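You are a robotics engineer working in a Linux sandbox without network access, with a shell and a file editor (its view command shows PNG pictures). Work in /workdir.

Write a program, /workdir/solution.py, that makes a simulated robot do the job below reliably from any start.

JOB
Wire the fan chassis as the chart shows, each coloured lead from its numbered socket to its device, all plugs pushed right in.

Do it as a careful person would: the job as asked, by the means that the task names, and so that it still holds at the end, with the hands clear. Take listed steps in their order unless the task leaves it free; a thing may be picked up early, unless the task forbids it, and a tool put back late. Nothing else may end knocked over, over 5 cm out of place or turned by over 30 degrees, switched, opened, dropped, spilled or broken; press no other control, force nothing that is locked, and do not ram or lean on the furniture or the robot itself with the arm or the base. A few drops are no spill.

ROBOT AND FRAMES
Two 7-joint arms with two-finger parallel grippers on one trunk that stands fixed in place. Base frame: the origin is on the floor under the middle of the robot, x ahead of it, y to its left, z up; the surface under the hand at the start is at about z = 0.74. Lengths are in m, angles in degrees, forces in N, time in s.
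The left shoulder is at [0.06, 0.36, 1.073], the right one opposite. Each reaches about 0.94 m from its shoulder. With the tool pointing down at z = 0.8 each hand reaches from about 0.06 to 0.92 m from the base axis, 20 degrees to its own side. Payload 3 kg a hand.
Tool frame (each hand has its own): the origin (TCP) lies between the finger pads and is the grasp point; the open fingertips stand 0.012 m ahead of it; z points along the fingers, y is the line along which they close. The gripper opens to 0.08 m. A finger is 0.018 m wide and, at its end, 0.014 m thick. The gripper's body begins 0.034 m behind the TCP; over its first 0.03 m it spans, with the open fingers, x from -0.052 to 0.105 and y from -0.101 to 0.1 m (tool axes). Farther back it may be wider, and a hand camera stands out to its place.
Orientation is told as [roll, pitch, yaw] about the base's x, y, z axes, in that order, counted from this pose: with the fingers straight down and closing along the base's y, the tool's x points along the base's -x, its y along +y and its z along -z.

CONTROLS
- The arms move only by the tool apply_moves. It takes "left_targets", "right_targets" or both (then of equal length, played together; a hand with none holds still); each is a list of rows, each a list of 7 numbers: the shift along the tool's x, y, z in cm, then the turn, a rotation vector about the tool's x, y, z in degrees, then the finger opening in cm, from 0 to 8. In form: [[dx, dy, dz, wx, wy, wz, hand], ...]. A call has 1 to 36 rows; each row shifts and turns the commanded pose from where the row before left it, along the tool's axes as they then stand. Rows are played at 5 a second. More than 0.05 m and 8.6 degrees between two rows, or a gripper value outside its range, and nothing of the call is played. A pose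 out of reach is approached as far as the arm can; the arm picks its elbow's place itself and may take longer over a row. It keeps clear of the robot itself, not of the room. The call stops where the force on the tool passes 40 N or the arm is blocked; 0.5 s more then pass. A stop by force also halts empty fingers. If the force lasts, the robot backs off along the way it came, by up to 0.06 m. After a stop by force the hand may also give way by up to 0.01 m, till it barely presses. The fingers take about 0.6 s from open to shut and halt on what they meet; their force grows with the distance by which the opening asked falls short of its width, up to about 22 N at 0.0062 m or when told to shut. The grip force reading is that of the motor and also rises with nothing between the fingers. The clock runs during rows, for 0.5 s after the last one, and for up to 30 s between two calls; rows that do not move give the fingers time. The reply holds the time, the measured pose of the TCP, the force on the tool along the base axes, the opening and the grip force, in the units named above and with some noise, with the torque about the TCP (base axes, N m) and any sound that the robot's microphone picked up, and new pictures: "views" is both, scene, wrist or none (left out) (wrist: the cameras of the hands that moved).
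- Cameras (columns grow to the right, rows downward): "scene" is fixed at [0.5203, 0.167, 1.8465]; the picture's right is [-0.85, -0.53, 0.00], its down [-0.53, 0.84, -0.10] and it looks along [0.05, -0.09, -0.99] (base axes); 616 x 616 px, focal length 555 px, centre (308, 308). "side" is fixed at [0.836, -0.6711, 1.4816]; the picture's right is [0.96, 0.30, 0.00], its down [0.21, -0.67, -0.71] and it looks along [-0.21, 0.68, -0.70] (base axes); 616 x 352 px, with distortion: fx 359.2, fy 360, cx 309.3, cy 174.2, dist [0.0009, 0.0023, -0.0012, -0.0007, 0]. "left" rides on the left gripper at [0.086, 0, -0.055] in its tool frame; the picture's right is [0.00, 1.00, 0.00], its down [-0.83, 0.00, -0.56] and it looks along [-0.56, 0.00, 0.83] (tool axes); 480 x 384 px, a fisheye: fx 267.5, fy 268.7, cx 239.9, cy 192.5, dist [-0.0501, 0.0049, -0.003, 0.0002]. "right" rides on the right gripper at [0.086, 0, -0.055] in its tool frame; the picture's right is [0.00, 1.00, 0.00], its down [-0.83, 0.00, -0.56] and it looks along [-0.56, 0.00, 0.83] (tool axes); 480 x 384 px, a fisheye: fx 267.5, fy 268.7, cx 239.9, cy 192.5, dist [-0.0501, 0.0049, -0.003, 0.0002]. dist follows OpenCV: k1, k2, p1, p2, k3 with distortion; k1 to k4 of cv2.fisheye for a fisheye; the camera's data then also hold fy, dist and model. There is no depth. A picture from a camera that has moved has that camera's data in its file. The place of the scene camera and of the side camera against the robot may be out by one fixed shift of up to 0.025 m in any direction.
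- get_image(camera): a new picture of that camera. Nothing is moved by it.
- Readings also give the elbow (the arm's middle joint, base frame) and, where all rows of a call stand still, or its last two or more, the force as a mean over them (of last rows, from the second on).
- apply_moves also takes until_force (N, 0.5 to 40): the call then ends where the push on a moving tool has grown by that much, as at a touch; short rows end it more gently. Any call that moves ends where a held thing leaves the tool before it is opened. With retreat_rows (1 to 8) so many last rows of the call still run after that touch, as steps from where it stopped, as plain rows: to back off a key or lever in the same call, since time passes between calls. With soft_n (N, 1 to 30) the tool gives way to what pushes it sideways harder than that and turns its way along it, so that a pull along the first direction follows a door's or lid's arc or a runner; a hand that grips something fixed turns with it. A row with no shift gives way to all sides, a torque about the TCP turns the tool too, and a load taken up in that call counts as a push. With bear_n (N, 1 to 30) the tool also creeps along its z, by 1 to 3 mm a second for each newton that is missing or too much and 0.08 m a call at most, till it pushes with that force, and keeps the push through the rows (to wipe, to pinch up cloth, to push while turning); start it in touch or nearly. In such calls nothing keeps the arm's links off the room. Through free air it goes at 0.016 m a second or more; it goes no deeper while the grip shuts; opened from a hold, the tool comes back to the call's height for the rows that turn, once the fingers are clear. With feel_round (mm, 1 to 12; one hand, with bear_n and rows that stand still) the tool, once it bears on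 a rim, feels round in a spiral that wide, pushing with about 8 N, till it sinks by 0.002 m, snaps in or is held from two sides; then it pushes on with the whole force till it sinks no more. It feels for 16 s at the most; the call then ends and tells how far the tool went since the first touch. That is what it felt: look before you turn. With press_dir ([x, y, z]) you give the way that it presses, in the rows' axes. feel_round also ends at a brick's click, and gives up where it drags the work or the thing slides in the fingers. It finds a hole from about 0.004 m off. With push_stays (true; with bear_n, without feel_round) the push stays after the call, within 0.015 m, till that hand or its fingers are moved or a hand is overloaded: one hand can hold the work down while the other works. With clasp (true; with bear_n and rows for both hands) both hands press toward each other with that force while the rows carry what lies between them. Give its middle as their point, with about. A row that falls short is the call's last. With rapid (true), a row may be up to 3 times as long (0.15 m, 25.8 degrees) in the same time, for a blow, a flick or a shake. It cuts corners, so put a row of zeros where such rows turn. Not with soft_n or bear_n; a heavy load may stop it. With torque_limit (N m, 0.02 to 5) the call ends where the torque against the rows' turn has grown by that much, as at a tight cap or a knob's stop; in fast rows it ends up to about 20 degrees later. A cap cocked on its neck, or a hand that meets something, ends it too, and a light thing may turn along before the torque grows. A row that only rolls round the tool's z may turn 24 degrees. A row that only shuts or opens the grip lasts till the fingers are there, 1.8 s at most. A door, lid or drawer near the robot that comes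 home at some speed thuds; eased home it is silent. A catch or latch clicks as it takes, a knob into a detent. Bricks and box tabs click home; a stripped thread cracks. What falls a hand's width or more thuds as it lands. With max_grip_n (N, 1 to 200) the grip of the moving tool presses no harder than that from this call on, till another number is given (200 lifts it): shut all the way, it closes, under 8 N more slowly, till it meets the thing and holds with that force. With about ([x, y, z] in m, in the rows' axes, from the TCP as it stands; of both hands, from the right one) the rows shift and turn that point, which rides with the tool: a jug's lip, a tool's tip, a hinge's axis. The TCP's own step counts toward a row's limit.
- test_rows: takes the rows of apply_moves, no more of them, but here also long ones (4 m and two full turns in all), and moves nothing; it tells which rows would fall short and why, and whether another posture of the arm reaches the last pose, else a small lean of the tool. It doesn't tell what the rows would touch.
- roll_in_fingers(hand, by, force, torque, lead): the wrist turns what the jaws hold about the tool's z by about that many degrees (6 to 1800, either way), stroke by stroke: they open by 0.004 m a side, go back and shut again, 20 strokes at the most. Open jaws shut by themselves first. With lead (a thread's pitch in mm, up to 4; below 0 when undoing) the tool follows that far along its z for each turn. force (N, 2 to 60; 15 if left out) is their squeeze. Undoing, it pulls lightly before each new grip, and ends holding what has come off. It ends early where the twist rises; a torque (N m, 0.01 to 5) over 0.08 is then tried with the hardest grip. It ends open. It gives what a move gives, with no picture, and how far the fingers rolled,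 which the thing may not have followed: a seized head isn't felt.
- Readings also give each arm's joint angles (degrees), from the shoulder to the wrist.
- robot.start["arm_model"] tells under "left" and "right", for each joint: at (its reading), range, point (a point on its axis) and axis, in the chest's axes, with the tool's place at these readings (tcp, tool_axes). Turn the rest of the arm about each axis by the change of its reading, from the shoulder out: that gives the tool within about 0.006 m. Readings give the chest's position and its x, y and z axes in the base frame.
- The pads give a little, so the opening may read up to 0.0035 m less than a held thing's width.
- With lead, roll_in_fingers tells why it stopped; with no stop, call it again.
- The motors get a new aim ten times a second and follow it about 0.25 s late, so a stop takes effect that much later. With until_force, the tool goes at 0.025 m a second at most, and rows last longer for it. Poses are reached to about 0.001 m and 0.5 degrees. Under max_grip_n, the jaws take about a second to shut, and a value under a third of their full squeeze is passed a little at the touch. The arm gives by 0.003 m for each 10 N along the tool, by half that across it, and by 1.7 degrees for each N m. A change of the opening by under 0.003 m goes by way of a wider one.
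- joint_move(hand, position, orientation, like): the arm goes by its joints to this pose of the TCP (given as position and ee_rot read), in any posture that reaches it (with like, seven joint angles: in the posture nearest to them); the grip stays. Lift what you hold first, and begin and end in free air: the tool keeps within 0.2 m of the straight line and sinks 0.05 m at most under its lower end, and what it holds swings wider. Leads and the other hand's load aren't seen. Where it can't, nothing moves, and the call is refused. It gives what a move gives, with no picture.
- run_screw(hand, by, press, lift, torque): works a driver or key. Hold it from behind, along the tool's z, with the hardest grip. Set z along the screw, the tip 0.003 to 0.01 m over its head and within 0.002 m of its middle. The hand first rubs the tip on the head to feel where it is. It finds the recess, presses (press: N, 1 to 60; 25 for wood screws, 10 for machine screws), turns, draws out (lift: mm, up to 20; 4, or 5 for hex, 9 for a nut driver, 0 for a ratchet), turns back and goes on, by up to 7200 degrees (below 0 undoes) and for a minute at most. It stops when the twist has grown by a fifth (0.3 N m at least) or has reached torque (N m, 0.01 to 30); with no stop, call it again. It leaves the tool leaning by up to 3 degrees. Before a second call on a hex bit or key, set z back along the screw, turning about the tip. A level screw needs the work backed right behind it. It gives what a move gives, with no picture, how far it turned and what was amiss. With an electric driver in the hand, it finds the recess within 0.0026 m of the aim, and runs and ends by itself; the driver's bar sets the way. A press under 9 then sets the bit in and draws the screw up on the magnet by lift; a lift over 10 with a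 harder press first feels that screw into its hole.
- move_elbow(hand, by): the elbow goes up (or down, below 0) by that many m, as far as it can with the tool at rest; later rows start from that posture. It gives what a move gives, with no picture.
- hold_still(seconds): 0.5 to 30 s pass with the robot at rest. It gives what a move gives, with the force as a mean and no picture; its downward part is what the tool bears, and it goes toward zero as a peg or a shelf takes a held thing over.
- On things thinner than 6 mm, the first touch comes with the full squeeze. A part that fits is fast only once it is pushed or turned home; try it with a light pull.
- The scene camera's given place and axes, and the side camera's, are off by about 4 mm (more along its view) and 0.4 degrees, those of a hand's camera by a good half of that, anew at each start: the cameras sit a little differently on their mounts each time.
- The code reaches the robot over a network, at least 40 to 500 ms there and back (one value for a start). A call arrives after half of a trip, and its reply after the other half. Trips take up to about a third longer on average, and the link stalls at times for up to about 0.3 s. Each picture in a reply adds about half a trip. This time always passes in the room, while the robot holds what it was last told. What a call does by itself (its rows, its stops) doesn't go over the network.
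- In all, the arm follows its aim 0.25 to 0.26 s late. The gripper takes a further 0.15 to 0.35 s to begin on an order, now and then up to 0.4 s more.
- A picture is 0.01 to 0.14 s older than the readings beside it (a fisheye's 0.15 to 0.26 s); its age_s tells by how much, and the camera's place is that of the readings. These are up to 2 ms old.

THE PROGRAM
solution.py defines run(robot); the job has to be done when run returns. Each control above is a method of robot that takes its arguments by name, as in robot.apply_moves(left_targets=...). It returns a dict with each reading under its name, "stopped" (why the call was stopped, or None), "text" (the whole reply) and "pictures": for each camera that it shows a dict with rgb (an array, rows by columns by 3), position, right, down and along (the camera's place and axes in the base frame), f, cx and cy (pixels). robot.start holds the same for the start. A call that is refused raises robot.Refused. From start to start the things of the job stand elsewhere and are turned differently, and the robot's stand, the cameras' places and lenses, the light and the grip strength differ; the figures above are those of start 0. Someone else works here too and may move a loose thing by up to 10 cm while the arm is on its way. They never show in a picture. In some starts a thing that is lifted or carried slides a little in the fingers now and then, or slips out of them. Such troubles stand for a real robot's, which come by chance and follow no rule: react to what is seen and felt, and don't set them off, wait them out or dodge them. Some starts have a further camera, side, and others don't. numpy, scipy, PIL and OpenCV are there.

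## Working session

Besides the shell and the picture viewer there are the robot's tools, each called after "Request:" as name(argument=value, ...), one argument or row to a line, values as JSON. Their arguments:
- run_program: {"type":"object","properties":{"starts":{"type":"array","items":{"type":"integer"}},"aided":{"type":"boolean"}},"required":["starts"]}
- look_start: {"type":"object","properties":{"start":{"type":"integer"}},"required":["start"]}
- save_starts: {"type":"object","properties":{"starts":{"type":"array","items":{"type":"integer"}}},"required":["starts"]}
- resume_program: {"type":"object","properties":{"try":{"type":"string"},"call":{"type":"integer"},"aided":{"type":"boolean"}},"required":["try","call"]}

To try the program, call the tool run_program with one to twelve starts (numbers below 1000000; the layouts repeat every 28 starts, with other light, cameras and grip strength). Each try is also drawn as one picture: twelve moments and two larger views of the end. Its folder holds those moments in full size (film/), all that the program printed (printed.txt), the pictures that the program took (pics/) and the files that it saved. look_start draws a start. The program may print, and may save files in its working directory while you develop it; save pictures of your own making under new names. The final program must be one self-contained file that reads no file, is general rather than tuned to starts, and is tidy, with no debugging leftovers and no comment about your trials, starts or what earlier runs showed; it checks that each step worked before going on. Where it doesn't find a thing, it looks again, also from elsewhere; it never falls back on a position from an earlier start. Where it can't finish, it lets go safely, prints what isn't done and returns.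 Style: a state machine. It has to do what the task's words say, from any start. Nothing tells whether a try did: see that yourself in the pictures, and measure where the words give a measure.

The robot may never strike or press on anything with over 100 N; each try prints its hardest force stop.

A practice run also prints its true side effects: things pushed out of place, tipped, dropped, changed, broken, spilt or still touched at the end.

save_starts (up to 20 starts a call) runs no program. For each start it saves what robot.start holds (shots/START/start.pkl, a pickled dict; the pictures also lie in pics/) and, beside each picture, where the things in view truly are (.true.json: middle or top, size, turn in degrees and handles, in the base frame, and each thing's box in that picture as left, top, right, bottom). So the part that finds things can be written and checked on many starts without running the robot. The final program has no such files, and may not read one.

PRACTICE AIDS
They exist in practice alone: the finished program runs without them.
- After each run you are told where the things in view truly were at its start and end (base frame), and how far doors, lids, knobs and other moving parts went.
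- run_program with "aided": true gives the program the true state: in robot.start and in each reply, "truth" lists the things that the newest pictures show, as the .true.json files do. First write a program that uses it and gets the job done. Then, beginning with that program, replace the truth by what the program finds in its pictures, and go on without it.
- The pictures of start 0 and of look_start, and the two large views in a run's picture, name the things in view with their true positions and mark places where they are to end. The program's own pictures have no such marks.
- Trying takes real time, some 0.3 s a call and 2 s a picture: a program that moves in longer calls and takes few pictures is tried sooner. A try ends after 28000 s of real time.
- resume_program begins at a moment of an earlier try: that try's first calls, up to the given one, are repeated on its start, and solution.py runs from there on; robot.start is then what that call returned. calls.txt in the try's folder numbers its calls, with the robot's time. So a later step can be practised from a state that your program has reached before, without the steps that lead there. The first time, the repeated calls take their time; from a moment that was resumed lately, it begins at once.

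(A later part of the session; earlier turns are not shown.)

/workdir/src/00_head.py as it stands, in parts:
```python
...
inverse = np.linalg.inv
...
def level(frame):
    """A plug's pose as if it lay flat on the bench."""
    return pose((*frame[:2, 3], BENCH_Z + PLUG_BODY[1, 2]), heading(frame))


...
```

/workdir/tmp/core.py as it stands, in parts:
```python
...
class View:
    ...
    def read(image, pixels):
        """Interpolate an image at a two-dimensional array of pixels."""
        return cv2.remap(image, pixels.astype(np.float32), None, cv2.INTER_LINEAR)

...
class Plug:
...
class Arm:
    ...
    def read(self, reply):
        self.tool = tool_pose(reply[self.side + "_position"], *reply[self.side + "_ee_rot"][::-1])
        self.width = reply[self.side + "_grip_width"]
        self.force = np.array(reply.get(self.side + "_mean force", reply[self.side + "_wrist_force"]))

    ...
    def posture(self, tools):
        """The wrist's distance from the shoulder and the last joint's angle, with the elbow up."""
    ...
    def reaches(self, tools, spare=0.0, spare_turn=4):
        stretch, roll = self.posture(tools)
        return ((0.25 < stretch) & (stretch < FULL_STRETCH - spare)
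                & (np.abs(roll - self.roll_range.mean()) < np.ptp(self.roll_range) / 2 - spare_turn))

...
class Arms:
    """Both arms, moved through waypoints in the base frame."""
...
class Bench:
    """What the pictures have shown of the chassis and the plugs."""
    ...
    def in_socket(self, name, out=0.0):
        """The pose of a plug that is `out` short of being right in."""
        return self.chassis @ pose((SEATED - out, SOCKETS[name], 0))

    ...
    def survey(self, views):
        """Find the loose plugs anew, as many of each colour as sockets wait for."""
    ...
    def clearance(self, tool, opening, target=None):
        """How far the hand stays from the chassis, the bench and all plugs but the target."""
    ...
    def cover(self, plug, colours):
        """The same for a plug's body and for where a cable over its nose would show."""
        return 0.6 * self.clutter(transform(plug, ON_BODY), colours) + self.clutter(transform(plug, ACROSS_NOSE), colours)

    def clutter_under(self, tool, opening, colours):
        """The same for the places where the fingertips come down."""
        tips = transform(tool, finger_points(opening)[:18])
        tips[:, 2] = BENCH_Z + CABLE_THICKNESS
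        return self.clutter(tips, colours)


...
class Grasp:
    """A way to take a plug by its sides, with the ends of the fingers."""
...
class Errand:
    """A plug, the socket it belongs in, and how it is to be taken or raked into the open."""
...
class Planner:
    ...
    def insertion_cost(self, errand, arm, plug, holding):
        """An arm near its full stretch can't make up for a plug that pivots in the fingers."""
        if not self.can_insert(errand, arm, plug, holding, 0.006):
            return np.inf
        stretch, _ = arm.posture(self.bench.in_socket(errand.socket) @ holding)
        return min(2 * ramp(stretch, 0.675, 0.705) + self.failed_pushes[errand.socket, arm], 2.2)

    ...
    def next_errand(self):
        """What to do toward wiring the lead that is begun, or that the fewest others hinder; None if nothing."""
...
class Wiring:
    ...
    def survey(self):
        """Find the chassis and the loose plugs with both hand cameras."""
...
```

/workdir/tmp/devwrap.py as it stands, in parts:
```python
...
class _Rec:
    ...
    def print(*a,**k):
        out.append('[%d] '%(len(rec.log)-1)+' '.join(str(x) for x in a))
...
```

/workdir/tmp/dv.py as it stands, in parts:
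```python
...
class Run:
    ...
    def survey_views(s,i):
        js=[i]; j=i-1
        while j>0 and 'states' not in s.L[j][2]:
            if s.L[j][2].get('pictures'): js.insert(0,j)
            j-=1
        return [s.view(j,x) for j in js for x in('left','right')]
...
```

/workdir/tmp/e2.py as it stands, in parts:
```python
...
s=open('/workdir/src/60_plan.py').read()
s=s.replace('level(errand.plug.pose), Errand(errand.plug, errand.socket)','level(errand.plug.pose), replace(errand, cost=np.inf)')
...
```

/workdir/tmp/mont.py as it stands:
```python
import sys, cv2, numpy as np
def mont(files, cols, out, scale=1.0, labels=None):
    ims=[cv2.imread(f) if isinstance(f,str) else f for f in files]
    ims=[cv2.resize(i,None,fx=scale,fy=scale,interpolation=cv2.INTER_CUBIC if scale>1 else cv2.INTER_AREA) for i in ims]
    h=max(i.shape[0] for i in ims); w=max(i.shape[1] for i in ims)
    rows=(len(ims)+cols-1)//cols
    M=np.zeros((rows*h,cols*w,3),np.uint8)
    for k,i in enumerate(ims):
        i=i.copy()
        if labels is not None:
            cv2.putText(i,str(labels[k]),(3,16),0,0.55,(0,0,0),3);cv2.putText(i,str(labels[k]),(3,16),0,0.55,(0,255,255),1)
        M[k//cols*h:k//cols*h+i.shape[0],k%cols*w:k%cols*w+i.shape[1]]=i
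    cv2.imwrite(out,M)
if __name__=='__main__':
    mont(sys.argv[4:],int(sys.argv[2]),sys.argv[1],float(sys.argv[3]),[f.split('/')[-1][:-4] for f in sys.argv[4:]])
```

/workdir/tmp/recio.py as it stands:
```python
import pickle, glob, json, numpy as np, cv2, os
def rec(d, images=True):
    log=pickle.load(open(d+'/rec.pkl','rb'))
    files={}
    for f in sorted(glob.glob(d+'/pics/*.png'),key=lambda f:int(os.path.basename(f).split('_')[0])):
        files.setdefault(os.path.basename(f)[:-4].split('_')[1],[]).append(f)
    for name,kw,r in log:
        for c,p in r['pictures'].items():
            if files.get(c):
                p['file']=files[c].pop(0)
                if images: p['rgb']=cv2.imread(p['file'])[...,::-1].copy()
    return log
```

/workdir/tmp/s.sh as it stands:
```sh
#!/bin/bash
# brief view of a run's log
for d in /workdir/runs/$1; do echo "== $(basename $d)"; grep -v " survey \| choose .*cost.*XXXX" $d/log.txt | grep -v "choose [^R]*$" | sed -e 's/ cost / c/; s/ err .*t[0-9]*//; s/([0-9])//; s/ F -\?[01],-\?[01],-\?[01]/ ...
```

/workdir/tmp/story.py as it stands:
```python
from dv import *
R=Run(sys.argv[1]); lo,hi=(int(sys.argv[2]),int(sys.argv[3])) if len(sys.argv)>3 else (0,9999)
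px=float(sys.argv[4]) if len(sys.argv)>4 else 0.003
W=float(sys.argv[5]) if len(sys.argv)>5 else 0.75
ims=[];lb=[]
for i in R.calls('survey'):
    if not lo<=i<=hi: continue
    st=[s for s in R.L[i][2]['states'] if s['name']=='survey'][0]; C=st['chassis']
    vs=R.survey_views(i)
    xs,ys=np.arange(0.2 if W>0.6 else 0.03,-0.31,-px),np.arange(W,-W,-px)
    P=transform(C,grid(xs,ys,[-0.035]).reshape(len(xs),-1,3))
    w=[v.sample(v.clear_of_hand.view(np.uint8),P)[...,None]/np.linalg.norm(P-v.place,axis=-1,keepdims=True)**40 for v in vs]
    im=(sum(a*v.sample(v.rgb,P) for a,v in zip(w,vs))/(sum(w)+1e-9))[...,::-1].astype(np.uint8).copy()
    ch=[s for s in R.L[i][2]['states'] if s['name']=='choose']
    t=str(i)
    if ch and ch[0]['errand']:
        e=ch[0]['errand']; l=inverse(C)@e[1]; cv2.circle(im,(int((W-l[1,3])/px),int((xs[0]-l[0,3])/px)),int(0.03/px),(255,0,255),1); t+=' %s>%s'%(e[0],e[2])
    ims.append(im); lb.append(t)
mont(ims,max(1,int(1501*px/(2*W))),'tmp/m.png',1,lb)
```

View /workdir/tmp/m.png

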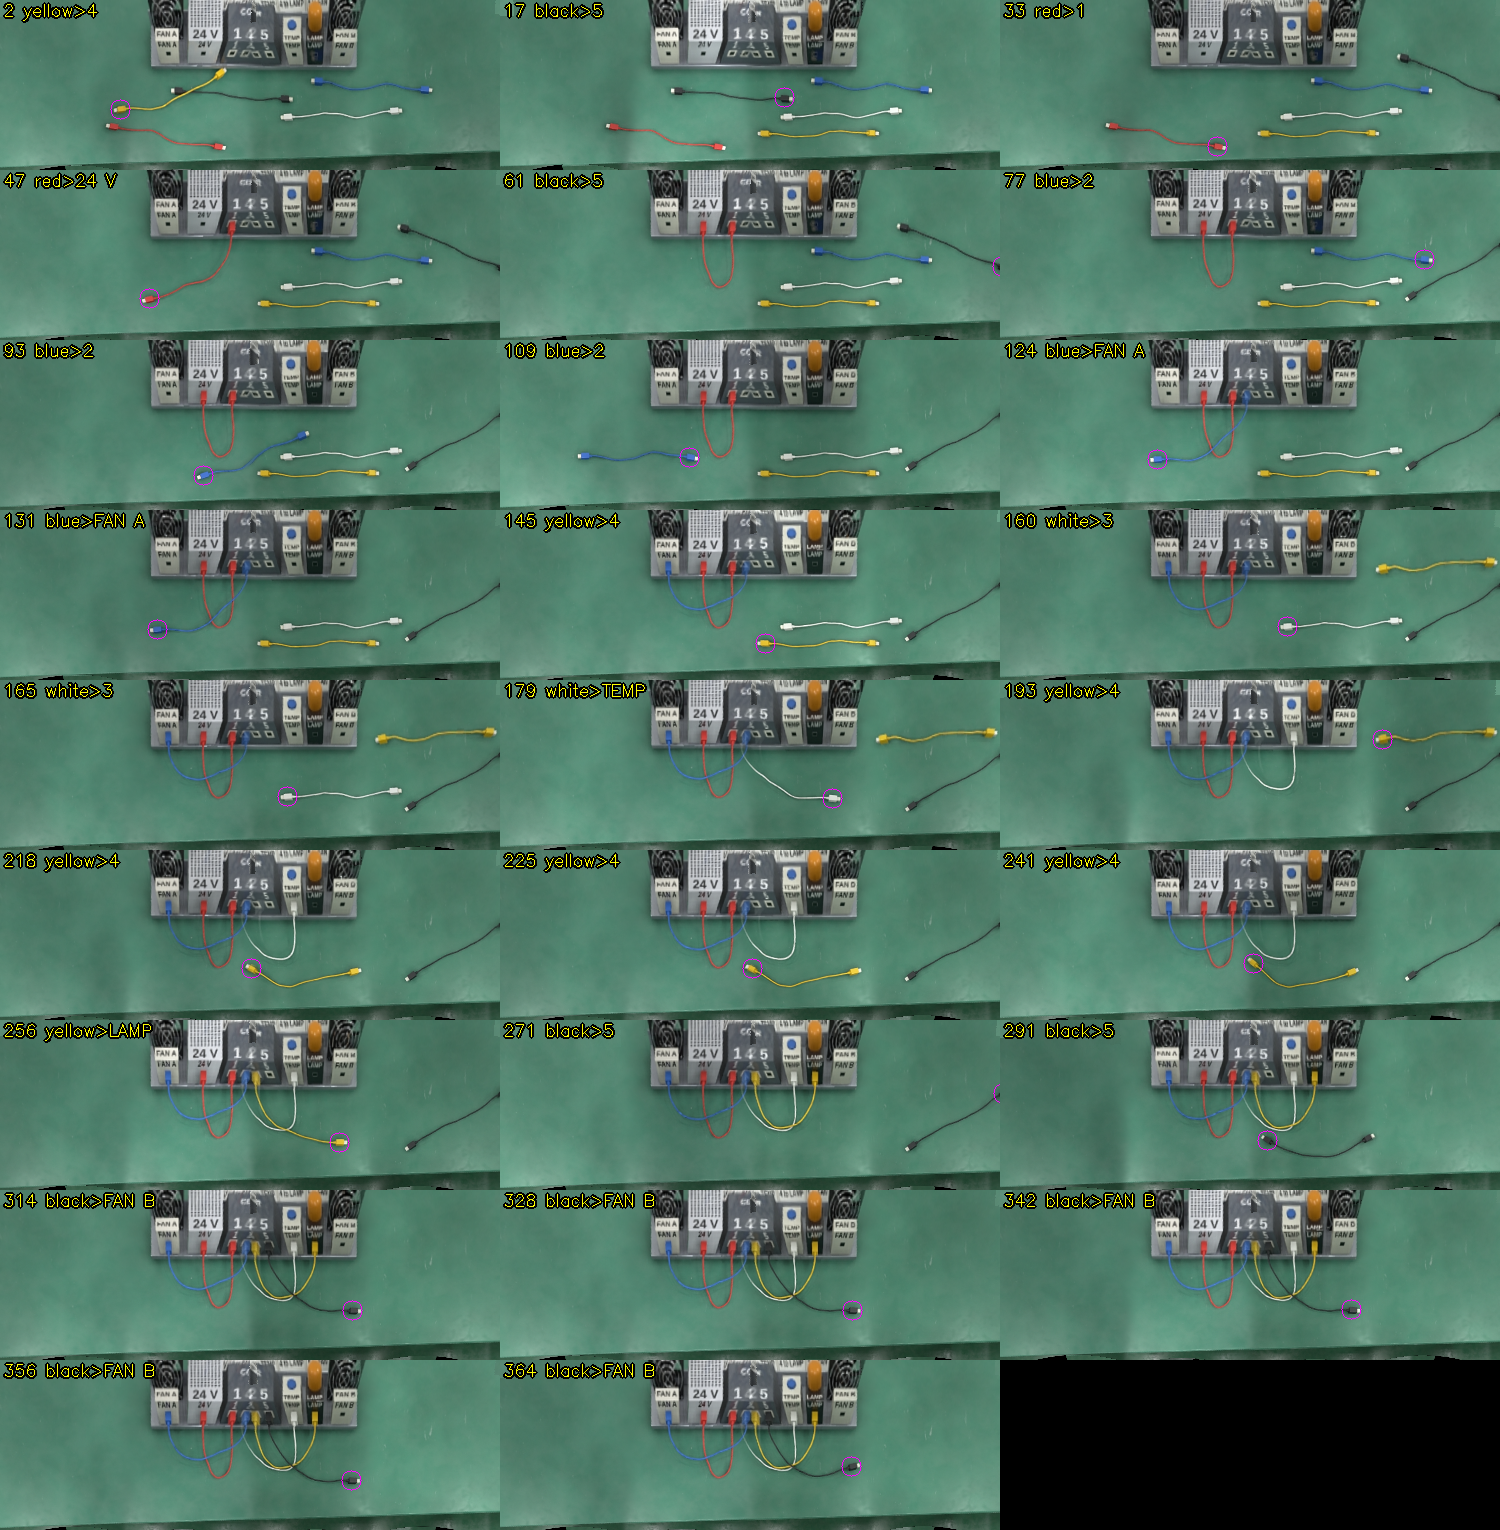

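```bash
cd /workdir && cat > tmp/r.py <<'EOF'
from dv import *
for name in sys.argv[1:]:
    L=rec('runs/'+name,False); arms={x:Arm(x,L[0][2]) for x in('left','right')}
    print(name, L[0][2]['arm_model']['left']['range'] if name==sys.argv[1] else '')
    for i,(n,k,r) in enumerate(L):
        if 'out of reach' in r.get('text',''):
            for x in arms:
                if x+'_targets' in k:
                    a=arms[x]; a.read(r); st,ro=a.posture(a.tool)
                    t=[l for l in r['text'].split('\n') if 'out of reach' in l][0]
                    print(i,x[0],np.array(r[x+'_position'])*100,np.array(r[x+'_ee_rot']).round(),np.array(r[x+'_joint angles']).round(),'%.3f %.0f'%(st,ro),t[:160] if i<130 else re.findall(r'[\d.]+',t))
EOF
python3 tmp/r.py 017_start3 017_start2 017_start4 017_start5
```

```text
017_start3 [[-164.0, 164.0], [-99.0, 99.0], [-164.0, 164.0], [6.0, 174.0], [-164.0, 164.0], [-33.0, 179.0], [-209.0, 119.0]]
104 l [57.8 32.1 80.8] [ 0. -8. 88.] [ 164.  -25. -160.  131.  -33.   30.  119.] 0.441 108 left hand out of reach, approached as far as the arm can: row 1 (row 1: joint 1, 7 at its end (1 is at the shoulder); short by 0.009 m and 1.0 degrees)
105 l [57.9 32.4 79.3] [ 1. -7. 87.] [ 164.  -27. -161.  130.  -34.   29.  119.] 0.443 106 left hand out of reach, approached as far as the arm can: row 7 (row 7: joint 1, 7 at its end (1 is at the shoulder); short by 0.005 m and 1.0 degrees)
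128 l [57.5 40.9 76.3] [ 0. -8. 92.] [ 156.  -31. -164.  129.  -40.   26.  119.] 0.446 106 left hand out of reach, approached as far as the arm can: row 4 (row 4: joint 3, 7 at its end (1 is at the shoulder); short by 0.005 m and 1.0 degrees)
162 l [58.   3.7 86.7] [-0.  0. 60.] [ 164.  -41. -128.  111.  -43.   49.  119.] 0.523 92 ['1', '1', '1', '7', '1', '0.021', '0.0']
204 r [60.5  9.  81.5] [ 0. -9. 54.] [ 164.  -99.  -91.   91. -102.   81.   20.] 0.593 -19 ['6', '6', '1', '2', '1', '0.005', '4.0']
205 r [60.5  9.  81.5] [ 0. -9. 53.] [ 164.  -99.  -91.   91. -102.   81.   22.] 0.593 -17 ['1', '1', '1', '2', '1', '0.007', '6.0']
206 r [60.6  9.  81.4] [ 0. -9. 53.] [ 164.  -99.  -91.   91. -102.   80.   22.] 0.592 -17 ['1', '1', '1', '2', '1', '0.007', '4.0']
208 r [64.   6.7 81.6] [ 0. -9. 29.] [ 164.  -98.  -91.   88. -104.   82.   43.] 0.604 9 ['11', '11', '1', '2', '1', '0.003', '0.0']
209 r [64.4  6.4 81.7] [ 0. -9. 26.] [ 164.  -99.  -90.   87. -105.   83.   45.] 0.606 12 ['6', '6', '1', '2', '1', '0.003', '0.0']
210 r [64.4  6.4 81.7] [ 0. -9. 26.] [ 164.  -99.  -90.   87. -105.   83.   45.] 0.606 12 ['1', '1', '1', '2', '1', '0.006', '3.0']
211 r [64.4  6.4 81.7] [ 0. -9. 26.] [ 164.  -99.  -90.   87. -105.   83.   45.] 0.606 12 ['1', '1', '1', '2', '1', '0.012', '7.0']
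213 r [55.8 11.8 81.2] [  0. -12.  53.] [ 164.  -99.  -92.   97. -104.   78.   29.] 0.568 -13 ['1', '1', '1', '2', '1', '0.015', '0.0']
214 r [55.7 11.6 78.4] [ -0. -12.  53.] [ 164.  -99.  -96.   96. -105.   75.   29.] 0.571 -13 ['11', '11', '1', '2', '1', '0.004', '0.0']
221 l [56.6 12.9 81.4] [ 0. -6. 59.] [ 163.  -35. -138.  122.  -49.   39.  119.] 0.471 95 ['2', '2', '1', '7', '1', '0.004', '2.0']
222 l [56.5 13.  80.7] [ 0. -6. 59.] [ 163.  -36. -139.  122.  -50.   39.  119.] 0.471 95 ['4', '4', '1', '7', '1', '0.004', '1.0']
231 l [54.8 10.7 75.6] [ 0. -8. 45.] [ 164.  -45. -138.  121.  -67.   39.  119.] 0.471 91 ['4', '4', '1', '7', '1', '0.008', '1.0']
237 l [57.6 11.5 76.5] [ 0. -6. 52.] [ 164.  -46. -138.  116.  -59.   41.  119.] 0.493 91 ['3', '3', '1', '7', '1', '0.006', '1.0']
247 l [57.3 11.1 75.4] [ 0. -8. 48.] [ 163.  -48. -137.  116.  -66.   42.  119.] 0.492 91 ['3', '3', '1', '7', '1', '0.01', '1.0']
282 r [65.3  5.5 81.3] [  0. -12.   5.] [ 164.  -99.  -90.   87. -109.   85.   67.] 0.606 39 ['13', '13', '1', '2', '1', '0.007', '7.0']
283 r [65.3  5.5 81.3] [  0. -12.   4.] [ 164.  -99.  -90.   87. -109.   85.   67.] 0.607 40 ['1', '1', '1', '2', '1', '0.012', '3.0']
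284 r [65.3  5.5 81.1] [  0. -12.   4.] [ 164.  -99.  -90.   87. -109.   85.   68.] 0.608 40 ['1', '1', '1', '2', '1', '0.013', '3.0']
297 l [54.3  6.5 75.7] [ 0. -7. 40.] [ 164.  -51. -132.  117.  -70.   45.  119.] 0.486 88 ['4', '4', '1', '7', '1', '0.009', '1.0']
367 r [ 59.8 -18.5  81.4] [  0.  -1. -78.] [ 164.  -33. -147.  122.  -34.   34.  119.] 0.479 97 ['1', '1', '1', '7', '1', '0.009', '3.0']
368 r [ 59.8 -18.5  81. ] [  0.  -1. -77.] [ 164.  -34. -147.  122.  -34.   34.  119.] 0.481 97 ['3', '3', '1', '7', '1', '0.006', '1.0']
017_start2 
84 l [ 46.8 -13.1 102.3] [   0.   -8. -104.] [164. -60. -92. 102. -58.  75. -22.] 0.556 -60 left hand out of reach, approached as far as the arm can: row 13 (row 13: joint 1 at its end (1 is at the shoulder); short by 0.005 m and 0.0 degrees)
88 l [56.  30.1 79.3] [ 0. -8. 81.] [ 164.  -26. -159.  133.  -38.   28.  119.] 0.427 105 left hand out of reach, approached as far as the arm can: row 2 (row 2: joint 1, 7 at its end (1 is at the shoulder); short by 0.01 m and 1.0 degrees)
89 l [56.1 30.1 78.3] [ 0. -7. 80.] [ 164.  -28. -160.  132.  -39.   26.  119.] 0.429 104 left hand out of reach, approached as far as the arm can: row 5 (row 5: joint 1, 7 at its end (1 is at the shoulder); short by 0.005 m and 1.0 degrees)
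170 r [62.1  6.2 78.4] [  0. -15.  -9.] [ 164.  -98.  -94.   93. -114.   85.   87.] 0.591 66 ['2', '2', '1', '2', '1', '0.007', '0.0']
171 r [62.7  6.  78.6] [  0. -15.  -9.] [ 164.  -98.  -94.   92. -114.   85.   86.] 0.593 65 ['6', '6', '1', '2', '1', '0.004', '0.0']
173 r [62.8  6.  78.6] [  0. -15.  -9.] [ 164.  -98.  -94.   91. -113.   85.   86.] 0.595 64 ['1', '1', '1', '2', '1', '0.004', '0.0']
175 r [62.2  6.3 78.5] [  0. -15.  -9.] [ 164.  -98.  -94.   92. -113.   85.   87.] 0.592 65 ['2', '2', '1', '2', '1', '0.007', '0.0']
176 r [64.4  5.2 79. ] [  0. -14. -10.] [ 164.  -98.  -94.   89. -112.   84.   84.] 0.602 62 ['23', '23', '1', '2', '1', '0.003', '0.0']
178 r [64.3  5.2 79. ] [  0. -14. -10.] [ 164.  -99.  -93.   89. -113.   85.   84.] 0.601 62 ['1', '1', '1', '2', '1', '0.003', '0.0']
180 r [61.6  6.5 78.6] [  0. -15.  -9.] [ 164.  -98.  -94.   93. -113.   86.   88.] 0.589 66 ['1', '1', '1', '2', '1', '0.007', '0.0']
183 r [64.5  5.2 78.9] [  0. -14.  -9.] [ 164.  -98.  -94.   89. -112.   84.   84.] 0.604 61 ['1', '1', '1', '2', '1', '0.003', '0.0']
194 l [52.  10.5 77.9] [ 0. -7. 44.] [ 164.  -39. -137.  126.  -62.   37.  118.] 0.445 91 ['5', '5', '1', '7', '1', '0.009', '1.0']
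195 l [52.1 10.8 77.2] [ 0. -7. 44.] [ 164.  -40. -138.  126.  -63.   36.  119.] 0.445 91 ['4', '4', '1', '7', '1', '0.004', '1.0']
017_start4 
58 r [63.6  5.6 81.4] [ 0. -8.  3.] [ 164.  -99.  -90.   88. -106.   87.   69.] 0.603 39 right hand out of reach, approached as far as the arm can: row 1 (row 1: joint 1, 2 at its end (1 is at the shoulder); short by 0.012 m and 0.0 degrees)
60 r [63.6  5.4 79.1] [ 0. -8.  2.] [ 164.  -99.  -92.   88. -106.   84.   70.] 0.605 40 right hand out of reach, approached as far as the arm can: row 1 (row 1: joint 1, 2 at its end (1 is at the shoulder); short by 0.008 m and 0.0 degrees)
63 r [66.6  3.2 80. ] [-0. -8. -2.] [ 164.  -98.  -91.   84. -106.   86.   70.] 0.618 42 right hand out of reach, approached as far as the arm can: row 1 (row 1: joint 1, 2 at its end (1 is at the shoulder); short by 0.004 m and 1.0 degrees)
65 r [63.6  5.4 79.1] [-0. -8.  2.] [ 164.  -99.  -92.   88. -106.   85.   70.] 0.605 41 right hand out of reach, approached as far as the arm can: row 1 (row 1: joint 1, 2 at its end (1 is at the shoulder); short by 0.008 m and 1.0 degrees)
68 r [66.5  3.4 79.7] [-0. -8. -1.] [ 164.  -99.  -91.   84. -106.   86.   69.] 0.617 41 right hand out of reach, approached as far as the arm can: row 1 (row 1: joint 1, 2 at its end (1 is at the shoulder); short by 0.006 m and 1.0 degrees)
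238 l [52.9 32.9 76.9] [ 0. -8. 78.] [ 164.  -26. -164.  138.  -45.   21.  119.] 0.398 106 ['2', '2', '1', '3', '7', '1', '0.005', '1.0']
017_start5 
111 l [56.  -8.  89.2] [  0.  -1. -97.] [164. -87. -89.  95. -87.  90. -19.] 0.576 -57 left hand out of reach, approached as far as the arm can: row 17 (row 17: joint 1 at its end (1 is at the shoulder); short by 0.032 m and 4.0 degrees)
111 r [ 47.9 -40.9 100.1] [ 0. -8. -7.] [ 131.   26. -136.  152.   27.   43.  -19.] 0.330 1 left hand out of reach, approached as far as the arm can: row 17 (row 17: joint 1 at its end (1 is at the shoulder); short by 0.032 m and 4.0 degrees)
112 l [56.  -8.  89.2] [  0.  -1. -97.] [164. -87. -89.  95. -87.  90. -19.] 0.576 -57 left hand out of reach, approached as far as the arm can: row 1 (row 1: joint 1 at its end (1 is at the shoulder); short by 0.037 m and 3.0 degrees)
116 l [55.5 -8.1 89.2] [   0.   -1. -111.] [164. -87. -89.  95. -87.  90. -32.] 0.575 -70 left hand out of reach, approached as far as the arm can: row 17 (row 17: joint 1 at its end (1 is at the shoulder); short by 0.03 m and 4.0 degrees)
116 r [ 47.7 -40.9  99.8] [ 0. -8. -8.] [ 132.   26. -137.  153.   26.   42.  -18.] 0.326 1 left hand out of reach, approached as far as the arm can: row 17 (row 17: joint 1 at its end (1 is at the shoulder); short by 0.03 m and 4.0 degrees)
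117 l [55.6 -8.1 89.1] [   0.   -1. -111.] [164. -87. -89.  95. -87.  90. -32.] 0.575 -70 left hand out of reach, approached as far as the arm can: row 1 (row 1: joint 1 at its end (1 is at the shoulder); short by 0.034 m and 4.0 degrees)
131 r [66.7  4.4 81.3] [  0. -10.   7.] [ 164.  -99.  -90.   85. -107.   85.   62.] 0.615 33 ['12', '12', '1', '2', '1', '0.009', '7.0']
132 r [66.7  4.4 81.3] [  0. -10.   7.] [ 164.  -99.  -90.   85. -107.   85.   62.] 0.615 33 ['1', '1', '1', '2', '1', '0.01', '4.0']
133 r [66.7  4.5 81.2] [  0. -10.   6.] [ 164.  -99.  -90.   85. -107.   85.   62.] 0.615 34 ['1', '1', '1', '2', '1', '0.01', '4.0']
190 l [55.9 -8.1 89.4] [  0.  -1. -90.] [164. -84. -92.  95. -84.  87. -11.] 0.576 -49 ['17', '17', '1', '1', '0.018', '2.0']
190 r [ 48.  -40.7 100.1] [ 0. -8. -7.] [ 132.   26. -137.  152.   26.   42.  -18.] 0.329 1 ['17', '17', '1', '1', '0.018', '2.0']
191 l [55.9 -8.1 89.4] [  0.  -1. -90.] [164. -84. -92.  95. -84.  87. -11.] 0.576 -49 ['1', '1', '1', '1', '0.045', '4.0']
192 l [55.9 -8.3 89.2] [  0.  -1. -90.] [164. -84. -92.  95. -84.  86. -11.] 0.577 -49 ['1', '1', '1', '1', '0.017', '3.0']
193 l [56.  -8.8 87.4] [  0.  -3. -91.] [164. -86. -92.  95. -86.  84. -12.] 0.575 -52 ['8', '8', '1', '1', '0.005', '1.0']
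194 l [56.1 -9.7 84.7] [ -0.  -6. -92.] [164. -99. -87.  95. -97.  88. -14.] 0.578 -56 ['11', '11', '1', '2', '1', '0.004', '0.0']
211 l [49.3 -9.9 88. ] [   0.   -0. -120.] [164. -87. -90. 103. -87.  89. -33.] 0.543 -73 ['17', '17', '1', '1', '0.007', '1.0']
211 r [ 47.9 -40.8 100.2] [-0. -8. -8.] [ 58. -43. -64. 149. -50.  56.  37.] 0.330 1 ['17', '17', '1', '1', '0.007', '1.0']
212 l [49.  -9.9 84.5] [   0.   -0. -119.] [164. -91. -92. 104. -92.  88. -32.] 0.540 -73 ['2', '2', '1', '1', '0.033', '1.0']
218 l [66.2 -4.6 81.6] [  0.  -8. -14.] [ 164.  -98.  -90.   85. -105.   84.   55.] 0.615 25 ['16', '16', '1', '2', '1', '0.009', '6.0']
219 l [66.3 -4.5 81.3] [  0.  -8. -13.] [ 164.  -98.  -90.   85. -105.   84.   56.] 0.615 25 ['1', '1', '1', '2', '1', '0.011', '3.0']
220 l [66.3 -4.5 81.3] [  0.  -8. -13.] [ 164.  -98.  -90.   85. -105.   84.   56.] 0.615 25 ['1', '1', '1', '2', '1', '0.012', '3.0']
221 l [ 56.8 -10.3  81.5] [ -0.  -8. -84.] [164. -99. -91.  94. -98.  81.  -7.] 0.582 -51 ['11', '11', '1', '2', '1', '0.013', '8.0']
222 l [ 56.8 -10.1  79.3] [ -0.  -8. -84.] [ 164. -100.  -93.   93.  -98.   80.   -7.] 0.584 -51 ['2', '2', '1', '2', '1', '0.009', '0.0']
223 l [56.9 -9.8 76.7] [ -0.  -8. -84.] [164. -99. -97.  92. -98.  76.  -7.] 0.587 -52 ['10', '10', '1', '2', '1', '0.005', '0.0']
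```

```bash
cd /workdir && cat > tmp/j.py <<'EOF'
from dv import *
L=rec('runs/'+sys.argv[1],False); x=sys.argv[2]; a=Arm(x,L[0][2]); last=None
for i,(n,k,r) in list(enumerate(L))[int(sys.argv[3]):int(sys.argv[4])]:
    j=np.array(r[x+'_joint angles'])
    if last is None or np.abs(j-last)[:3].max()>8:
        a.read(r); st,ro=a.posture(a.tool); last=j
        print(i,(np.array(r[x+'_position'])*100).round().astype(int),np.array(r[x+'_ee_rot']).round().astype(int),j.round().astype(int),'%.3f %.0f'%(st,ro),(100*np.array(r[x+'_elbow'])).round().astype(int),*[s['name'] for s in r.get('states',[])])
EOF
python3 tmp/j.py 017_start3 left 0 60; python3 tmp/j.py 017_start3 right 0 40; python3 tmp/j.py 015_start3 left 0 40
```

```text
0 [ 47  37 107] [0 0 0] [ -4 -24   2 143   1  60  -3] 0.383 -2 [  1  35 140]
1 [52 34 99] [ 0 -8 -2] [ -2 -12   5 147   2  37  -1] 0.361 1 [  7  35 140]
2 [ 54  66 100] [ 0 -8 -2] [-16   5 -16 126   9  44 -40] 0.470 -39 [ 16  41 138] survey choose
3 [60 54 88] [ 0  0 98] [  1  21 -19 123  11  38  73] 0.484 80 [ 25  38 134]
4 [61 53 81] [ 0  0 98] [ -1  30 -16 121  16  31  69] 0.489 80 [ 29  38 131] approach
6 [61 52 75] [ 0 -8 97] [  6  38 -19 121  10  22  79] 0.493 99 [ 32  36 127]
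8 [61 52 81] [ 0 -8 97] [  9  30 -23 123   7  28  80] 0.482 95 [ 28  36 131] take
9 [ 68  30 115] [ 0 -8 75] [ 25  10 -19  94  -5  75  83] 0.599 85 [ 19  33 137]
10 [ 52   5 115] [  0  -8 -92] [ 37  -3  -6 111   7  68 -63] 0.534 -63 [ 12  33 139]
11 [ 51 -22  81] [  0  -8 -92] [ 52  50   0  84   8  40 -47] 0.632 -46 [ 24  13 122] hoist
16 [52 34 99] [ 0 -8 -2] [ 32 -14 -30 148 -12  37  10] 0.358 2 [  7  40 140]
17 [ 55  65 100] [ 0 -8 -2] [ 21   9 -54 125  17  44 -46] 0.471 -39 [ 17  39 138] survey choose
32 [52 34 99] [ 0 -8 -2] [ 31 -13 -28 147 -11  38   9] 0.364 1 [  8  40 140]
33 [ 54  66 100] [ 0 -8 -2] [ 20   8 -53 126  16  44 -45] 0.468 -39 [ 17  39 138] survey choose
34 [48 22 88] [  0   0 -88] [ 43   3 -24 148   2  29 -72] 0.359 -69 [ 15  32 138]
35 [49 22 81] [  0   0 -88] [ 39  15 -18 147  16  19 -82] 0.362 -71 [ 20  28 136] approach
36 [49 24 77] [   0   -8 -102] [  20   23   -2  144   36   15 -118] 0.376 -113 [ 25  29 133]
39 [49 24 82] [   0   -8 -102] [  26   14   -9  147   29   21 -111] 0.361 -106 [ 20  30 136] take
40 [67 20 81] [ 0 -8 -2] [ 47  40 -32 113  36  29 -10] 0.520 17 [ 26  20 127] carry
46 [52 33 99] [ 0 -8 -2] [ 54 -20 -52 146 -24  40  19] 0.361 1 [  8  44 139]
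47 [ 54  65 100] [ 0 -8 -2] [  71  -21 -100  126  -24   46  -18] 0.465 -38 [ 10  51 136] survey choose
48 [55 45 88] [ 0  0 87] [ 114  -17 -127  137  -25   35   94] 0.409 77 [ 18  46 136]
49 [55 45 81] [ 0  0 87] [ 124  -28 -138  135  -40   29  105] 0.412 77 [ 22  50 132] approach
50 [54 43 77] [ 0 -8 87] [ 144  -29 -156  134  -51   24  119] 0.414 101 [ 26  46 131]
53 [55 43 82] [ 0 -8 86] [ 134  -24 -145  136  -47   30  115] 0.405 97 [ 23  46 133] take
54 [67 28 82] [ 0 -8 -2] [ 140  -47 -131  113  -59   39   43] 0.506 8 [ 31  48 125] carry
0 [ 60 -15 110] [0 0 0] [ 16   5   5 108   0  67  21] 0.546 21 [ 16 -32 138]
2 [ 51 -38 100] [ 0 -8 -2] [  8 -16 -11 149  -4  38   2] 0.352 -1 [  6 -37 140] survey choose
16 [51 -6 99] [ 0 -8 -2] [ 21   1  14 132  -8  41  42] 0.441 42 [ 13 -31 139]
17 [ 50 -39 100] [ 0 -8 -2] [  5 -15  -9 149  -3  38   1] 0.350 -2 [  6 -37 140] survey choose
18 [62  3 88] [   8   -8 -114] [  30   38    9   91  -20   56 -198] 0.609 -201 [ 28 -22 127]
20 [63  4 77] [   8   -8 -112] [  32   50    6   87  -22   47 -197] 0.621 -201 [ 31 -19 121]
24 [ 55  16 116] [   8   -8 -100] [  40   36   17   54  -21   94 -207] 0.699 -211 [ 23 -18 128]
25 [ 63 -57 115] [ 0 -8 75] [  -3    8  -21   96   11   78 -101] 0.592 -99 [ 18 -40 137]
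27 [ 73 -34  82] [ 0 -8 68] [ 12  41 -12 100  24  39 -84] 0.576 -76 [ 33 -32 126] hoist
32 [51 -6 99] [ 0 -8 -2] [ 51   1 -16 132  -7  41  41] 0.441 42 [ 13 -31 138]
33 [ 50 -38 100] [ 0 -8 -2] [ 36 -20 -40 149 -20  40  14] 0.348 -1 [  5 -44 139] survey choose
0 [ 47  37 107] [0 0 0] [ -4 -24   2 143   1  60  -3] 0.383 -2 [  1  35 140]
1 [52 36 99] [ 0 -8 -2] [ -3 -12   3 147   2  37  -3] 0.362 -2 [  8  36 140] survey choose
2 [62  1 86] [  0   0 -99] [ 16  36  17 101 -14  46 -58] 0.575 -67 [ 29  27 128]
5 [62  3 76] [  8  -8 -97] [ 14  45  15 108 -17  19 -57] 0.545 -77 [ 33  27 124]
8 [54  9 77] [   0   -8 -117] [  0  36  26 124 -17  24 -80] 0.477 -105 [ 30  32 128]
11 [54  8 86] [   0   -8 -117] [ -7  25  34 126  -9  34 -84] 0.470 -100 [ 26  34 133] let_go
12 [52 36 99] [ 0 -8 -2] [-23 -13  24 147   9  37  -9] 0.360 -2 [  8  33 140] survey choose
13 [58  3 86] [ 0  0 62] [  4  31  29 113 -23  42 109] 0.524 95 [ 28  30 131]
15 [57  2 77] [ 0 -8 60] [ 31  39   4 111 -19  32 111] 0.536 108 [ 28  22 127]
19 [66 13 81] [ 0 -8 -2] [ 12  36   9 111 -16  27  31] 0.535 24 [ 30  29 128] carry
25 [52 36 99] [ 0 -8 -2] [ -6 -11   7 146   2  37  -3] 0.365 -1 [  8  35 140] survey choose
26 [ 55 -13  86] [  0   0 -97] [ 25  42  23  92 -20  50 -41] 0.606 -53 [ 29  22 126]
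28 [ 56 -11  77] [  0  -8 -96] [ 21  51  23  95 -20  35 -44] 0.596 -63 [ 32  23 121]
32 [66 -1 81] [ 0 -8 -2] [34 43 -2 96 -5 34 34] 0.592 35 [ 29  21 125] carry
35 [70 -1 79] [ 0 -8 -2] [32 52 -2 83 -4 38 32] 0.635 32 [ 32  20 120] enter push_home
37 [70 -1 86] [ 0 -8 -2] [32 44 -2 86 -4 43 32] 0.627 32 [ 30  21 124] let_go
38 [52 36 99] [ 0 -8 -2] [ 11 -11 -11 148  -3  36   1] 0.359 -2 [  8  37 140] survey choose
39 [53  7 87] [   0    0 -125] [ 30  19   2 126  -1  35 -93] 0.466 -94 [ 22  27 135]
```

```bash
cd /workdir && cat >> tmp/dv.py <<'EOF'
def restore(R,i):
    """bench and planner as at the survey that ended with call i"""
    st=[s for s in R.L[i][2]['states'] if s['name']=='survey'][0]
    b=Bench(); b.chassis=st['chassis']; b.inserted={k:Plug(c,b.in_socket(k),1.0) for k,c in st['inserted'].items()}
    b.survey(R.survey_views(i))
    class A: pass
    arms=Arms.__new__(Arms); arms.both=[R.arms['left'],R.arms['right']]
    return b,Planner(b,arms)
EOF
cat > tmp/t33.py <<'EOF'
from dv import *
R=Run('017_start3'); b,p=restore(R,314)
e=Errand(b.loose[0],'FAN B'); plug=level(e.plug.pose)
for arm in p.arms.both:
  for g in [Grasp(pi,0,s) for pi in (0,8,15) for s in (0,15,30)]:
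    tool=plug@g.on_plug
    print(arm.side,g.pitch,g.skew,'%.2f'%g.cost,np.round(arm.posture(tool),3).tolist(),arm.reaches(tool,0.003),'%.3f'%b.clearance(tool,g.opening,e.plug),p.insertion_cost(e,arm,tool@inverse(g.holding),g.holding),'%.2f'%b.clutter_under(tool,g.opening,e.other_colours))
EOF
python3 tmp/t33.py; for s in 2 4 5; do tmp/s.sh 017_start$s 100 | grep -v "REACH\|lay_down\|take w 1[34].* sh -1\|take w 1[34].* p [0-9] sh 1\|aim w 1[34].* p [0-9] sh 1.00 dc\|enter.*snap"; done
```

```text
left 0 0 0.50 [0.647, -47.239] True 0.040 inf 0.06
left 0 15 0.80 [0.647, -32.239] True 0.040 inf 0.06
left 0 30 1.10 [0.647, -17.239] True 0.040 inf 0.10
left 8 0 0.10 [0.63, -55.906] True 0.039 1.9959210377859546 0.07
left 8 15 0.40 [0.625, -38.981] True 0.039 1.9959210377859546 0.06
left 8 30 0.70 [0.622, -21.169] True 0.039 1.9959210377859546 0.10
left 15 0 0.31 [0.618, -66.507] True 0.029 0.8503202537259138 0.07
left 15 15 0.61 [0.609, -48.632] True 0.029 0.8503202537259138 0.06
left 15 30 0.91 [0.603, -27.636] True 0.029 0.8503202537259138 0.10
right 0 0 0.50 [0.452, 115.402] False 0.040 0.0 0.06
right 0 15 0.80 [0.452, 100.402] True 0.040 0.0 0.06
right 0 30 1.10 [0.452, 85.402] True 0.040 0.0 0.10
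right 8 0 0.10 [0.466, 130.977] False 0.039 0.0 0.07
right 8 15 0.40 [0.46, 118.995] False 0.039 0.0 0.06
right 8 30 0.70 [0.454, 106.402] True 0.039 0.0 0.10
right 15 0 0.31 [0.481, -220.9] False 0.029 inf 0.07
right 15 15 0.61 [0.471, 129.687] False 0.029 0.0 0.06
right 15 30 0.91 [0.461, 119.812] False 0.029 0.0 0.10
== 017_start2
[4] 13s approach yellow 12,0,-61->for red right p8 r0 s15 b1 h0 c3.6
[12] 40s hoist 11,-48,160 w14.1
[20] 63s approach black 14,29,102->for red left p8 r0 s0 b1 h0 c3.1
[28] 90s hoist 21,6,-110 w14.4
[36] 114s approach black 21,6,-108->for red right p8 r0 s0 b1 h0 c3.3
[43] 138s hoist 12,-59,100 w14.3
[51] 160s approach red 15,10,-62->1 left p8 r0 s0 b1 h0 c0.1
[65] 195s approach red 23,27,117->24 V left p0 r0 s0 b1 h0 c0.6
[69] 203s take w 14.3 tip -1.9,0.1,-4.4 p -2 sh 1.00
[71] 209s aim w 14.3 tip -1.9,0.1,-4.4 p -2 sh 1.00 dc -0.0,0.2
[79] 233s approach blue 19,-6,98->2 left p8 r0 s180 b1 h0 c3.6
[95] 278s approach blue 15,18,-93->2 left p8 r0 s0 b1 h0 c0.6
[100] 288s take w 14.4 tip -2.1,-0.0,-3.6 p 11 sh 1.00
[102] 294s aim w 14.1 tip -2.1,-0.0,-3.6 p 11 sh 1.00 dc -0.0,-0.3
[110] 316s approach blue 16,28,93->FAN A left p8 r0 s0 b1 h0 c0.1
[124] 350s approach white 5,-39,-73->3 right p8 r0 s0 b1 h0 c3.1
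[131] 374s hoist 15,-1,90 w14.1
[136] 385s enter -8.2,0.9,-0.3! 
[145] 413s approach white 16,-24,-92->TEMP left p8 r0 s0 b1 h0 c0.5
[159] 450s approach yellow 11,-48,158->4 right p8 r0 s0 b1 h0 c4.3
[167] 472s hoist 15,-4,90 w14.4
[169] 477s aim w 14.4 tip -0.2,0.0,-4.4 p 15 sh 1.00 dc -0.0,0.4
[174] 483s aim w 14.4 tip -0.2,0.0,-4.4 p 15 sh 1.00 dc -0.0,-0.0
[179] 494s aim w 14.4 tip -0.2,0.0,-4.4 p 15 sh 1.00 dc -0.0,0.0
[184] 507s aim w 14.4 tip -0.2,0.0,-4.4 p 15 sh 1.00 dc -0.0,0.2
[185] 511s put_back 16,-1,55
[193] 530s approach yellow 16,-1,54->4 left p8 r0 s0 b1 h0 c2.0
[195] Setback in TAKE: the fingers came down on something
[200] 548s approach yellow 16,-1,54->4 left p8 r0 s-15 b5 h0 c3.3
[205] 557s take w 14.2 tip -6.8,-0.0,-3.9 p 13 sh 1.00
[207] 561s aim w 14.2 tip -6.8,-0.0,-3.9 p 13 sh 1.00 dc 0.0,1.0
[215] 586s approach yellow 18,-26,-99->LAMP left p8 r0 s0 b1 h0 c1.7
[230] 622s approach black 6,-90,-83->5 right p8 r0 s0 b1 h0 c5.3
[238] 648s hoist 15,-9,90 w13.8
[240] 653s aim w 13.8 tip -1.8,0.2,-3.3 p 9 sh 0.93 dc -0.0,-0.2
[248] 678s approach black 15,-31,-91->FAN B left p8 r0 s0 b1 h0 c1.8
[253] 688s take w 14.3 tip -2.9,-0.0,-4.5 p 13 sh 0.93
[255] 694s aim w 14.3 tip -2.9,-0.0,-4.5 p 13 sh 0.93 dc -0.0,0.2
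[262] 724s inspect -1.6 -1.3 -1.5 -1.0 -2.7 -2.0 -1.5 -2.3 -1.7 -2.2
[262] 724s finish .
== 017_start4
[4] 13s approach red 17,33,116->for white left p8 r0 s-30 b1 h0 c3.7
[11] 33s hoist 11,69,120 w14.2
[19] 54s approach blue 8,-46,-94->for white right p8 r0 s0 b1 h0 c3.2
[26] 78s hoist 18,6,90 w14.2
[34] 99s approach blue 18,-25,-89->for white left p8 r0 s0 b1 h0 c3.4
[41] 122s hoist -14,44,-60 w13.9
[49] 141s approach white 11,-29,-85->3 right p8 r0 s0 b1 h0 c3.3
[56] 165s hoist 15,-4,90 w14.1
[70] 203s put_back 14,3,85
[78] 224s approach white 14,3,80->3 left p8 r0 s-15 b1 h0 c0.5
[82] 232s take w 14.2 tip -1.6,0.0,-4.3 p 15 sh 1.00
[84] 237s aim w 14.0 tip -1.6,0.0,-4.3 p 15 sh 1.00 dc -0.0,-0.3
[92] 260s approach white 16,-24,-93->TEMP left p8 r0 s0 b1 h0 c0.4
[106] 295s approach yellow 5,44,93->4 left p8 r0 s0 b1 h0 c4.7
[114] 321s hoist 18,-31,-90 w14.2
[122] 342s approach yellow 18,0,89->4 right p8 r0 s0 b1 h0 c1.8
[137] 380s approach yellow 18,-26,-97->LAMP left p22 r0 s0 b1 h0 c2.1
[142] 390s take w 14.0 tip -1.3,-0.0,-1.7 p 24 sh 1.00
[144] 395s aim w 14.0 tip -1.8,-0.0,-1.8 p 24 sh 1.00 dc -0.0,0.6
[152] 423s approach black 14,14,-91->5 right p8 r0 s-15 b1 h0 c4.4
[160] 449s hoist 15,-9,90 w14.2
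[162] 454s aim w 14.3 tip -1.2,-0.3,-2.8 p 9 sh 0.79 dc -0.0,0.9
[170] 474s approach black 15,-31,-94->FAN B right p8 r0 s15 b1 h0 c2.9
[177] 488s aim w 14.1 tip -1.1,0.0,-3.5 p 9 sh 0.86 dc -0.0,-0.3
[185] 510s approach red -2,41,-69->1 left p8 r0 s0 b1 h0 c6.4
[193] 531s hoist 15,9,-90 w14.0
[203] 556s approach red 16,31,86->24 V left p8 r0 s0 b1 h1 c3.4
[218] 590s approach blue -15,43,-62->2 left p8 r0 s0 b1 h0 c5.4
[226] 612s hoist 15,3,-90 w14.4
[228] 617s aim w 14.4 tip -2.8,0.1,-4.4 p 10 sh 1.00 dc -0.0,0.9
[236] 637s approach blue 15,28,91->FAN A left p8 r0 s-15 b1 h0 c2.4
[238] Setback in TAKE: the fingers came down on something
[243] 654s approach blue 15,28,91->FAN A left p0 r0 s0 b5 h0 c3.7
[257] 695s inspect 2.1 1.5 1.5 1.0 1.4 0.5 1.6 0.3 2.1 1.0
[257] 695s finish .
== 017_start5
[4] 13s approach yellow 12,-2,-87->for red right p8 r0 s180 b1 h0 c3.8
[11] 34s hoist 7,-74,-110 w14.1
[19] 54s approach black 9,5,-63->for red right p8 r0 s30 b1 h0 c4.0
[26] 76s hoist -10,-46,70 w13.6
[34] 95s approach red 20,16,-98->1 left p8 r0 s0 b1 h0 c0.3
[38] 103s take w 13.9 tip -1.2,-0.0,-3.7 p 7 sh 0.93
[48] 129s approach red 16,31,96->24 V left p8 r0 s0 b1 h0 c0.1
[62] 163s approach blue 7,-10,89->2 left p8 r-12 s-30 b1 h0 c4.8
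[69] 186s hoist 15,4,-90 w13.6
[74] 196s enter -12.3,0.3,-1.6! 
[83] 218s approach blue 16,28,92->FAN A left p8 r0 s0 b1 h0 c0.2
[97] 252s approach white 21,-3,102->3 right p22 r0 s0 b1 h0 c0.6
[101] 260s take w 14.0 tip -1.9,-0.0,-1.1 p 20 sh 1.00
[103] 265s aim w 14.0 tip -1.8,-0.0,-0.8 p 19 sh 1.00 dc 0.0,0.1
[105] 271s enter -0.7,0.2,0.0! 
[106] 273s push_home 1.8,0.4,0.0  snap
[112] Setback in APPROACH: the white plug isn't where it was seen
[117] Setback in APPROACH: the white plug isn't where it was seen
[122] 319s approach yellow 7,-74,-111->4 right p8 r0 s0 b1 h0 c3.2
[130] 344s hoist 15,-9,90 w14.4
[134] 352s put_back 16,-1,55
[142] 373s approach yellow 16,0,71->for white right p8 r0 s0 b1 h0 c3.8
[150] 395s hoist -3,-46,70 w14.2
[158] 417s approach white 20,-54,163->TEMP right p8 r0 s0 b1 h0 c3.2
[158] Setback in APPROACH: the white plug isn't where it was seen
[163] 435s approach yellow -3,-46,68->4 right p8 r0 s0 b1 h0 c3.3
[170] 455s hoist 15,-9,90 w14.3
[172] 461s aim w 14.3 tip -1.2,-0.0,-4.5 p 19 sh 1.00 dc 0.0,0.4
[175] 467s enter -7.5,1.2,0.0! 
[176] 468s aim w 14.3 tip -0.5,-0.0,-4.6 p 19 sh 1.00 dc -0.0,0.1
[184] 492s approach white 16,86,80->TEMP left p28 r0 s-30 b5 h1 c11.2
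[186] 496s take w 36.9 tip -0.5,-0.0,-4.6 p 19 sh -1.00
[186] Setback in TAKE: the fingers came down on something
[194] Setback in TAKE: the fingers came down on something
[199] 533s approach yellow 16,-27,-93->LAMP right p8 r0 s30 b5 h0 c2.1
[204] 542s put_back 12,-27,-55
[229] 599s approach white 16,-21,-82->TEMP right p8 r0 s30 b1 h1 c1.1
[243] 632s approach yellow 12,-27,-72->LAMP right p8 r0 s0 b1 h1 c2.7
[258] 666s approach black 1,-76,-109->5 right p8 r0 s0 b1 h0 c5.4
[267] 692s hoist 15,-6,90 w14.2
[269] 697s aim w 14.1 tip -3.0,0.0,-3.8 p 6 sh 0.86 dc -0.0,-0.4
[277] 717s approach black 15,-31,-88->FAN B right p0 r0 s0 b1 h0 c1.5
[291] 757s inspect -2.0 -1.1 -1.5 -1.1 -1.2 -1.7 -1.4 -1.9 -2.1 -1.7
[291] 757s finish .
```

```bash
cd /workdir && grep "choose" runs/017_start3/log.txt | tail -5; cat >> tmp/t33.py <<'EOF'
e=p.next_errand(); print(e.cost,e.arm.side,e.grasp, b.cover(plug,e.other_colours))
EOF
python3 tmp/t33.py | tail -1; grep " survey " runs/017_start5/log.txt | sed -n 8,18p | cut -c1-180;  python3 tmp/story.py 017_start5 105 235
```

```text
[314] 849s(0) choose black 16,-31,-93->FAN B left p22 r0 s-15 b1 y4.5 h0 cost 2.7 err 1.4,0.2,-1.2 -3 t84
[328] 886s(0) choose black 16,-31,-93->FAN B left p22 r0 s-15 b5 y4.5 h0 cost 4.2 err 1.4,-0.1,-1.2 -2 t84
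[342] 920s(0) choose black 16,-31,-93->FAN B left p22 r0 s-15 b1 y4.5 h0 cost 5.7 err 1.1,0.5,-1.4 -3 t83
[356] 954s(0) choose black 16,-30,-92->FAN B right RAKE 18,-29,178 4.0,-0.3 cost 7.5 err 0.8,0.2,-0.6 -2 t84
[364] 980s(0) choose black 12,-31,-77->FAN B right p8 r0 s0 b1 y4.5 h1 cost 2.0 err 0.9,0.3,-1.3 -4 t83
2.7336272942720026 left Grasp(pitch=22, roll=0, skew=-15, back=0.001, play=0.0045, high=False) 0.17049141
[110] 282s(2) survey 746.0,81.7 -7.48 whi:16,-25,-99(1.7) yel:7,-74,-114(1.8) yel:-2,-44,76(1.8) bla:1,-76,-108(1.7) bla:-10,-46,74(1.5) in 5 
[115] 297s(2) survey 744.6,81.1 -7.50 whi:16,-24,-99(1.4) yel:-2,-44,74(1.9) yel:7,-74,-112(1.9) bla:1,-76,-110(1.6) bla:-10,-46,73(1.5) in 5 
[120] 311s(2) survey 745.5,80.8 -7.48 whi:10,87,81(1.3) yel:7,-74,-113(1.9) yel:-2,-44,77(1.8) bla:1,-76,-112(1.7) bla:-10,-46,70(1.5) in 5 
[140] 364s(2) survey 745.8,81.4 -7.32 whi:20,-55,163(1.4) yel:16,-0,72(1.9) yel:15,-31,-85(1.8) bla:1,-76,-108(1.5) bla:-10,-46,74(1.5) in 5 yellow>white:0.9 white>yellow:0.7
[156] 407s(2) survey 745.5,81.3 -7.32 whi:20,-54,163(1.3) yel:9,-76,-109(1.9) yel:-3,-46,78(1.8) bla:2,-76,-110(1.6) bla:-10,-46,75(1.6) in 5 
[161] 428s(2) survey 745.6,81.1 -7.37 whi:6,88,-103(1.3) yel:8,-76,-109(1.9) yel:-3,-46,74(1.8) bla:1,-76,-110(1.7) bla:-10,-46,72(1.5) in 5 
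[182] 483s(2) survey 745.8,81.0 -7.35 whi:17,87,118(1.3) yel:16,-27,-94(1.8) bla:2,-76,-109(1.6) bla:-10,-46,74(1.6) in 6 
[189] 505s(2) survey 745.7,81.1 -7.43 whi:14,88,111(1.3) yel:16,-27,-94(1.7) bla:1,-76,-110(1.7) bla:-10,-46,73(1.5) in 6 
[197] 526s(2) survey 745.1,81.0 -7.33 whi:3,86,-8(1.3) yel:16,-27,-94(1.8) bla:1,-76,-110(1.7) bla:-10,-46,73(1.6) in 6 
[210] 554s(2) survey 745.6,80.2 -7.46 whi:22,-20,-113(1.9) yel:12,-27,-69(1.9) bla:1,-76,-110(1.6) bla:-10,-46,75(1.5) in 6 
[227] 593s(2) survey 745.6,80.9 -7.41 whi:16,-21,-81(1.7) yel:12,-27,-70(2.0) bla:1,-76,-109(1.6) bla:-10,-46,75(1.5) in 6 
```

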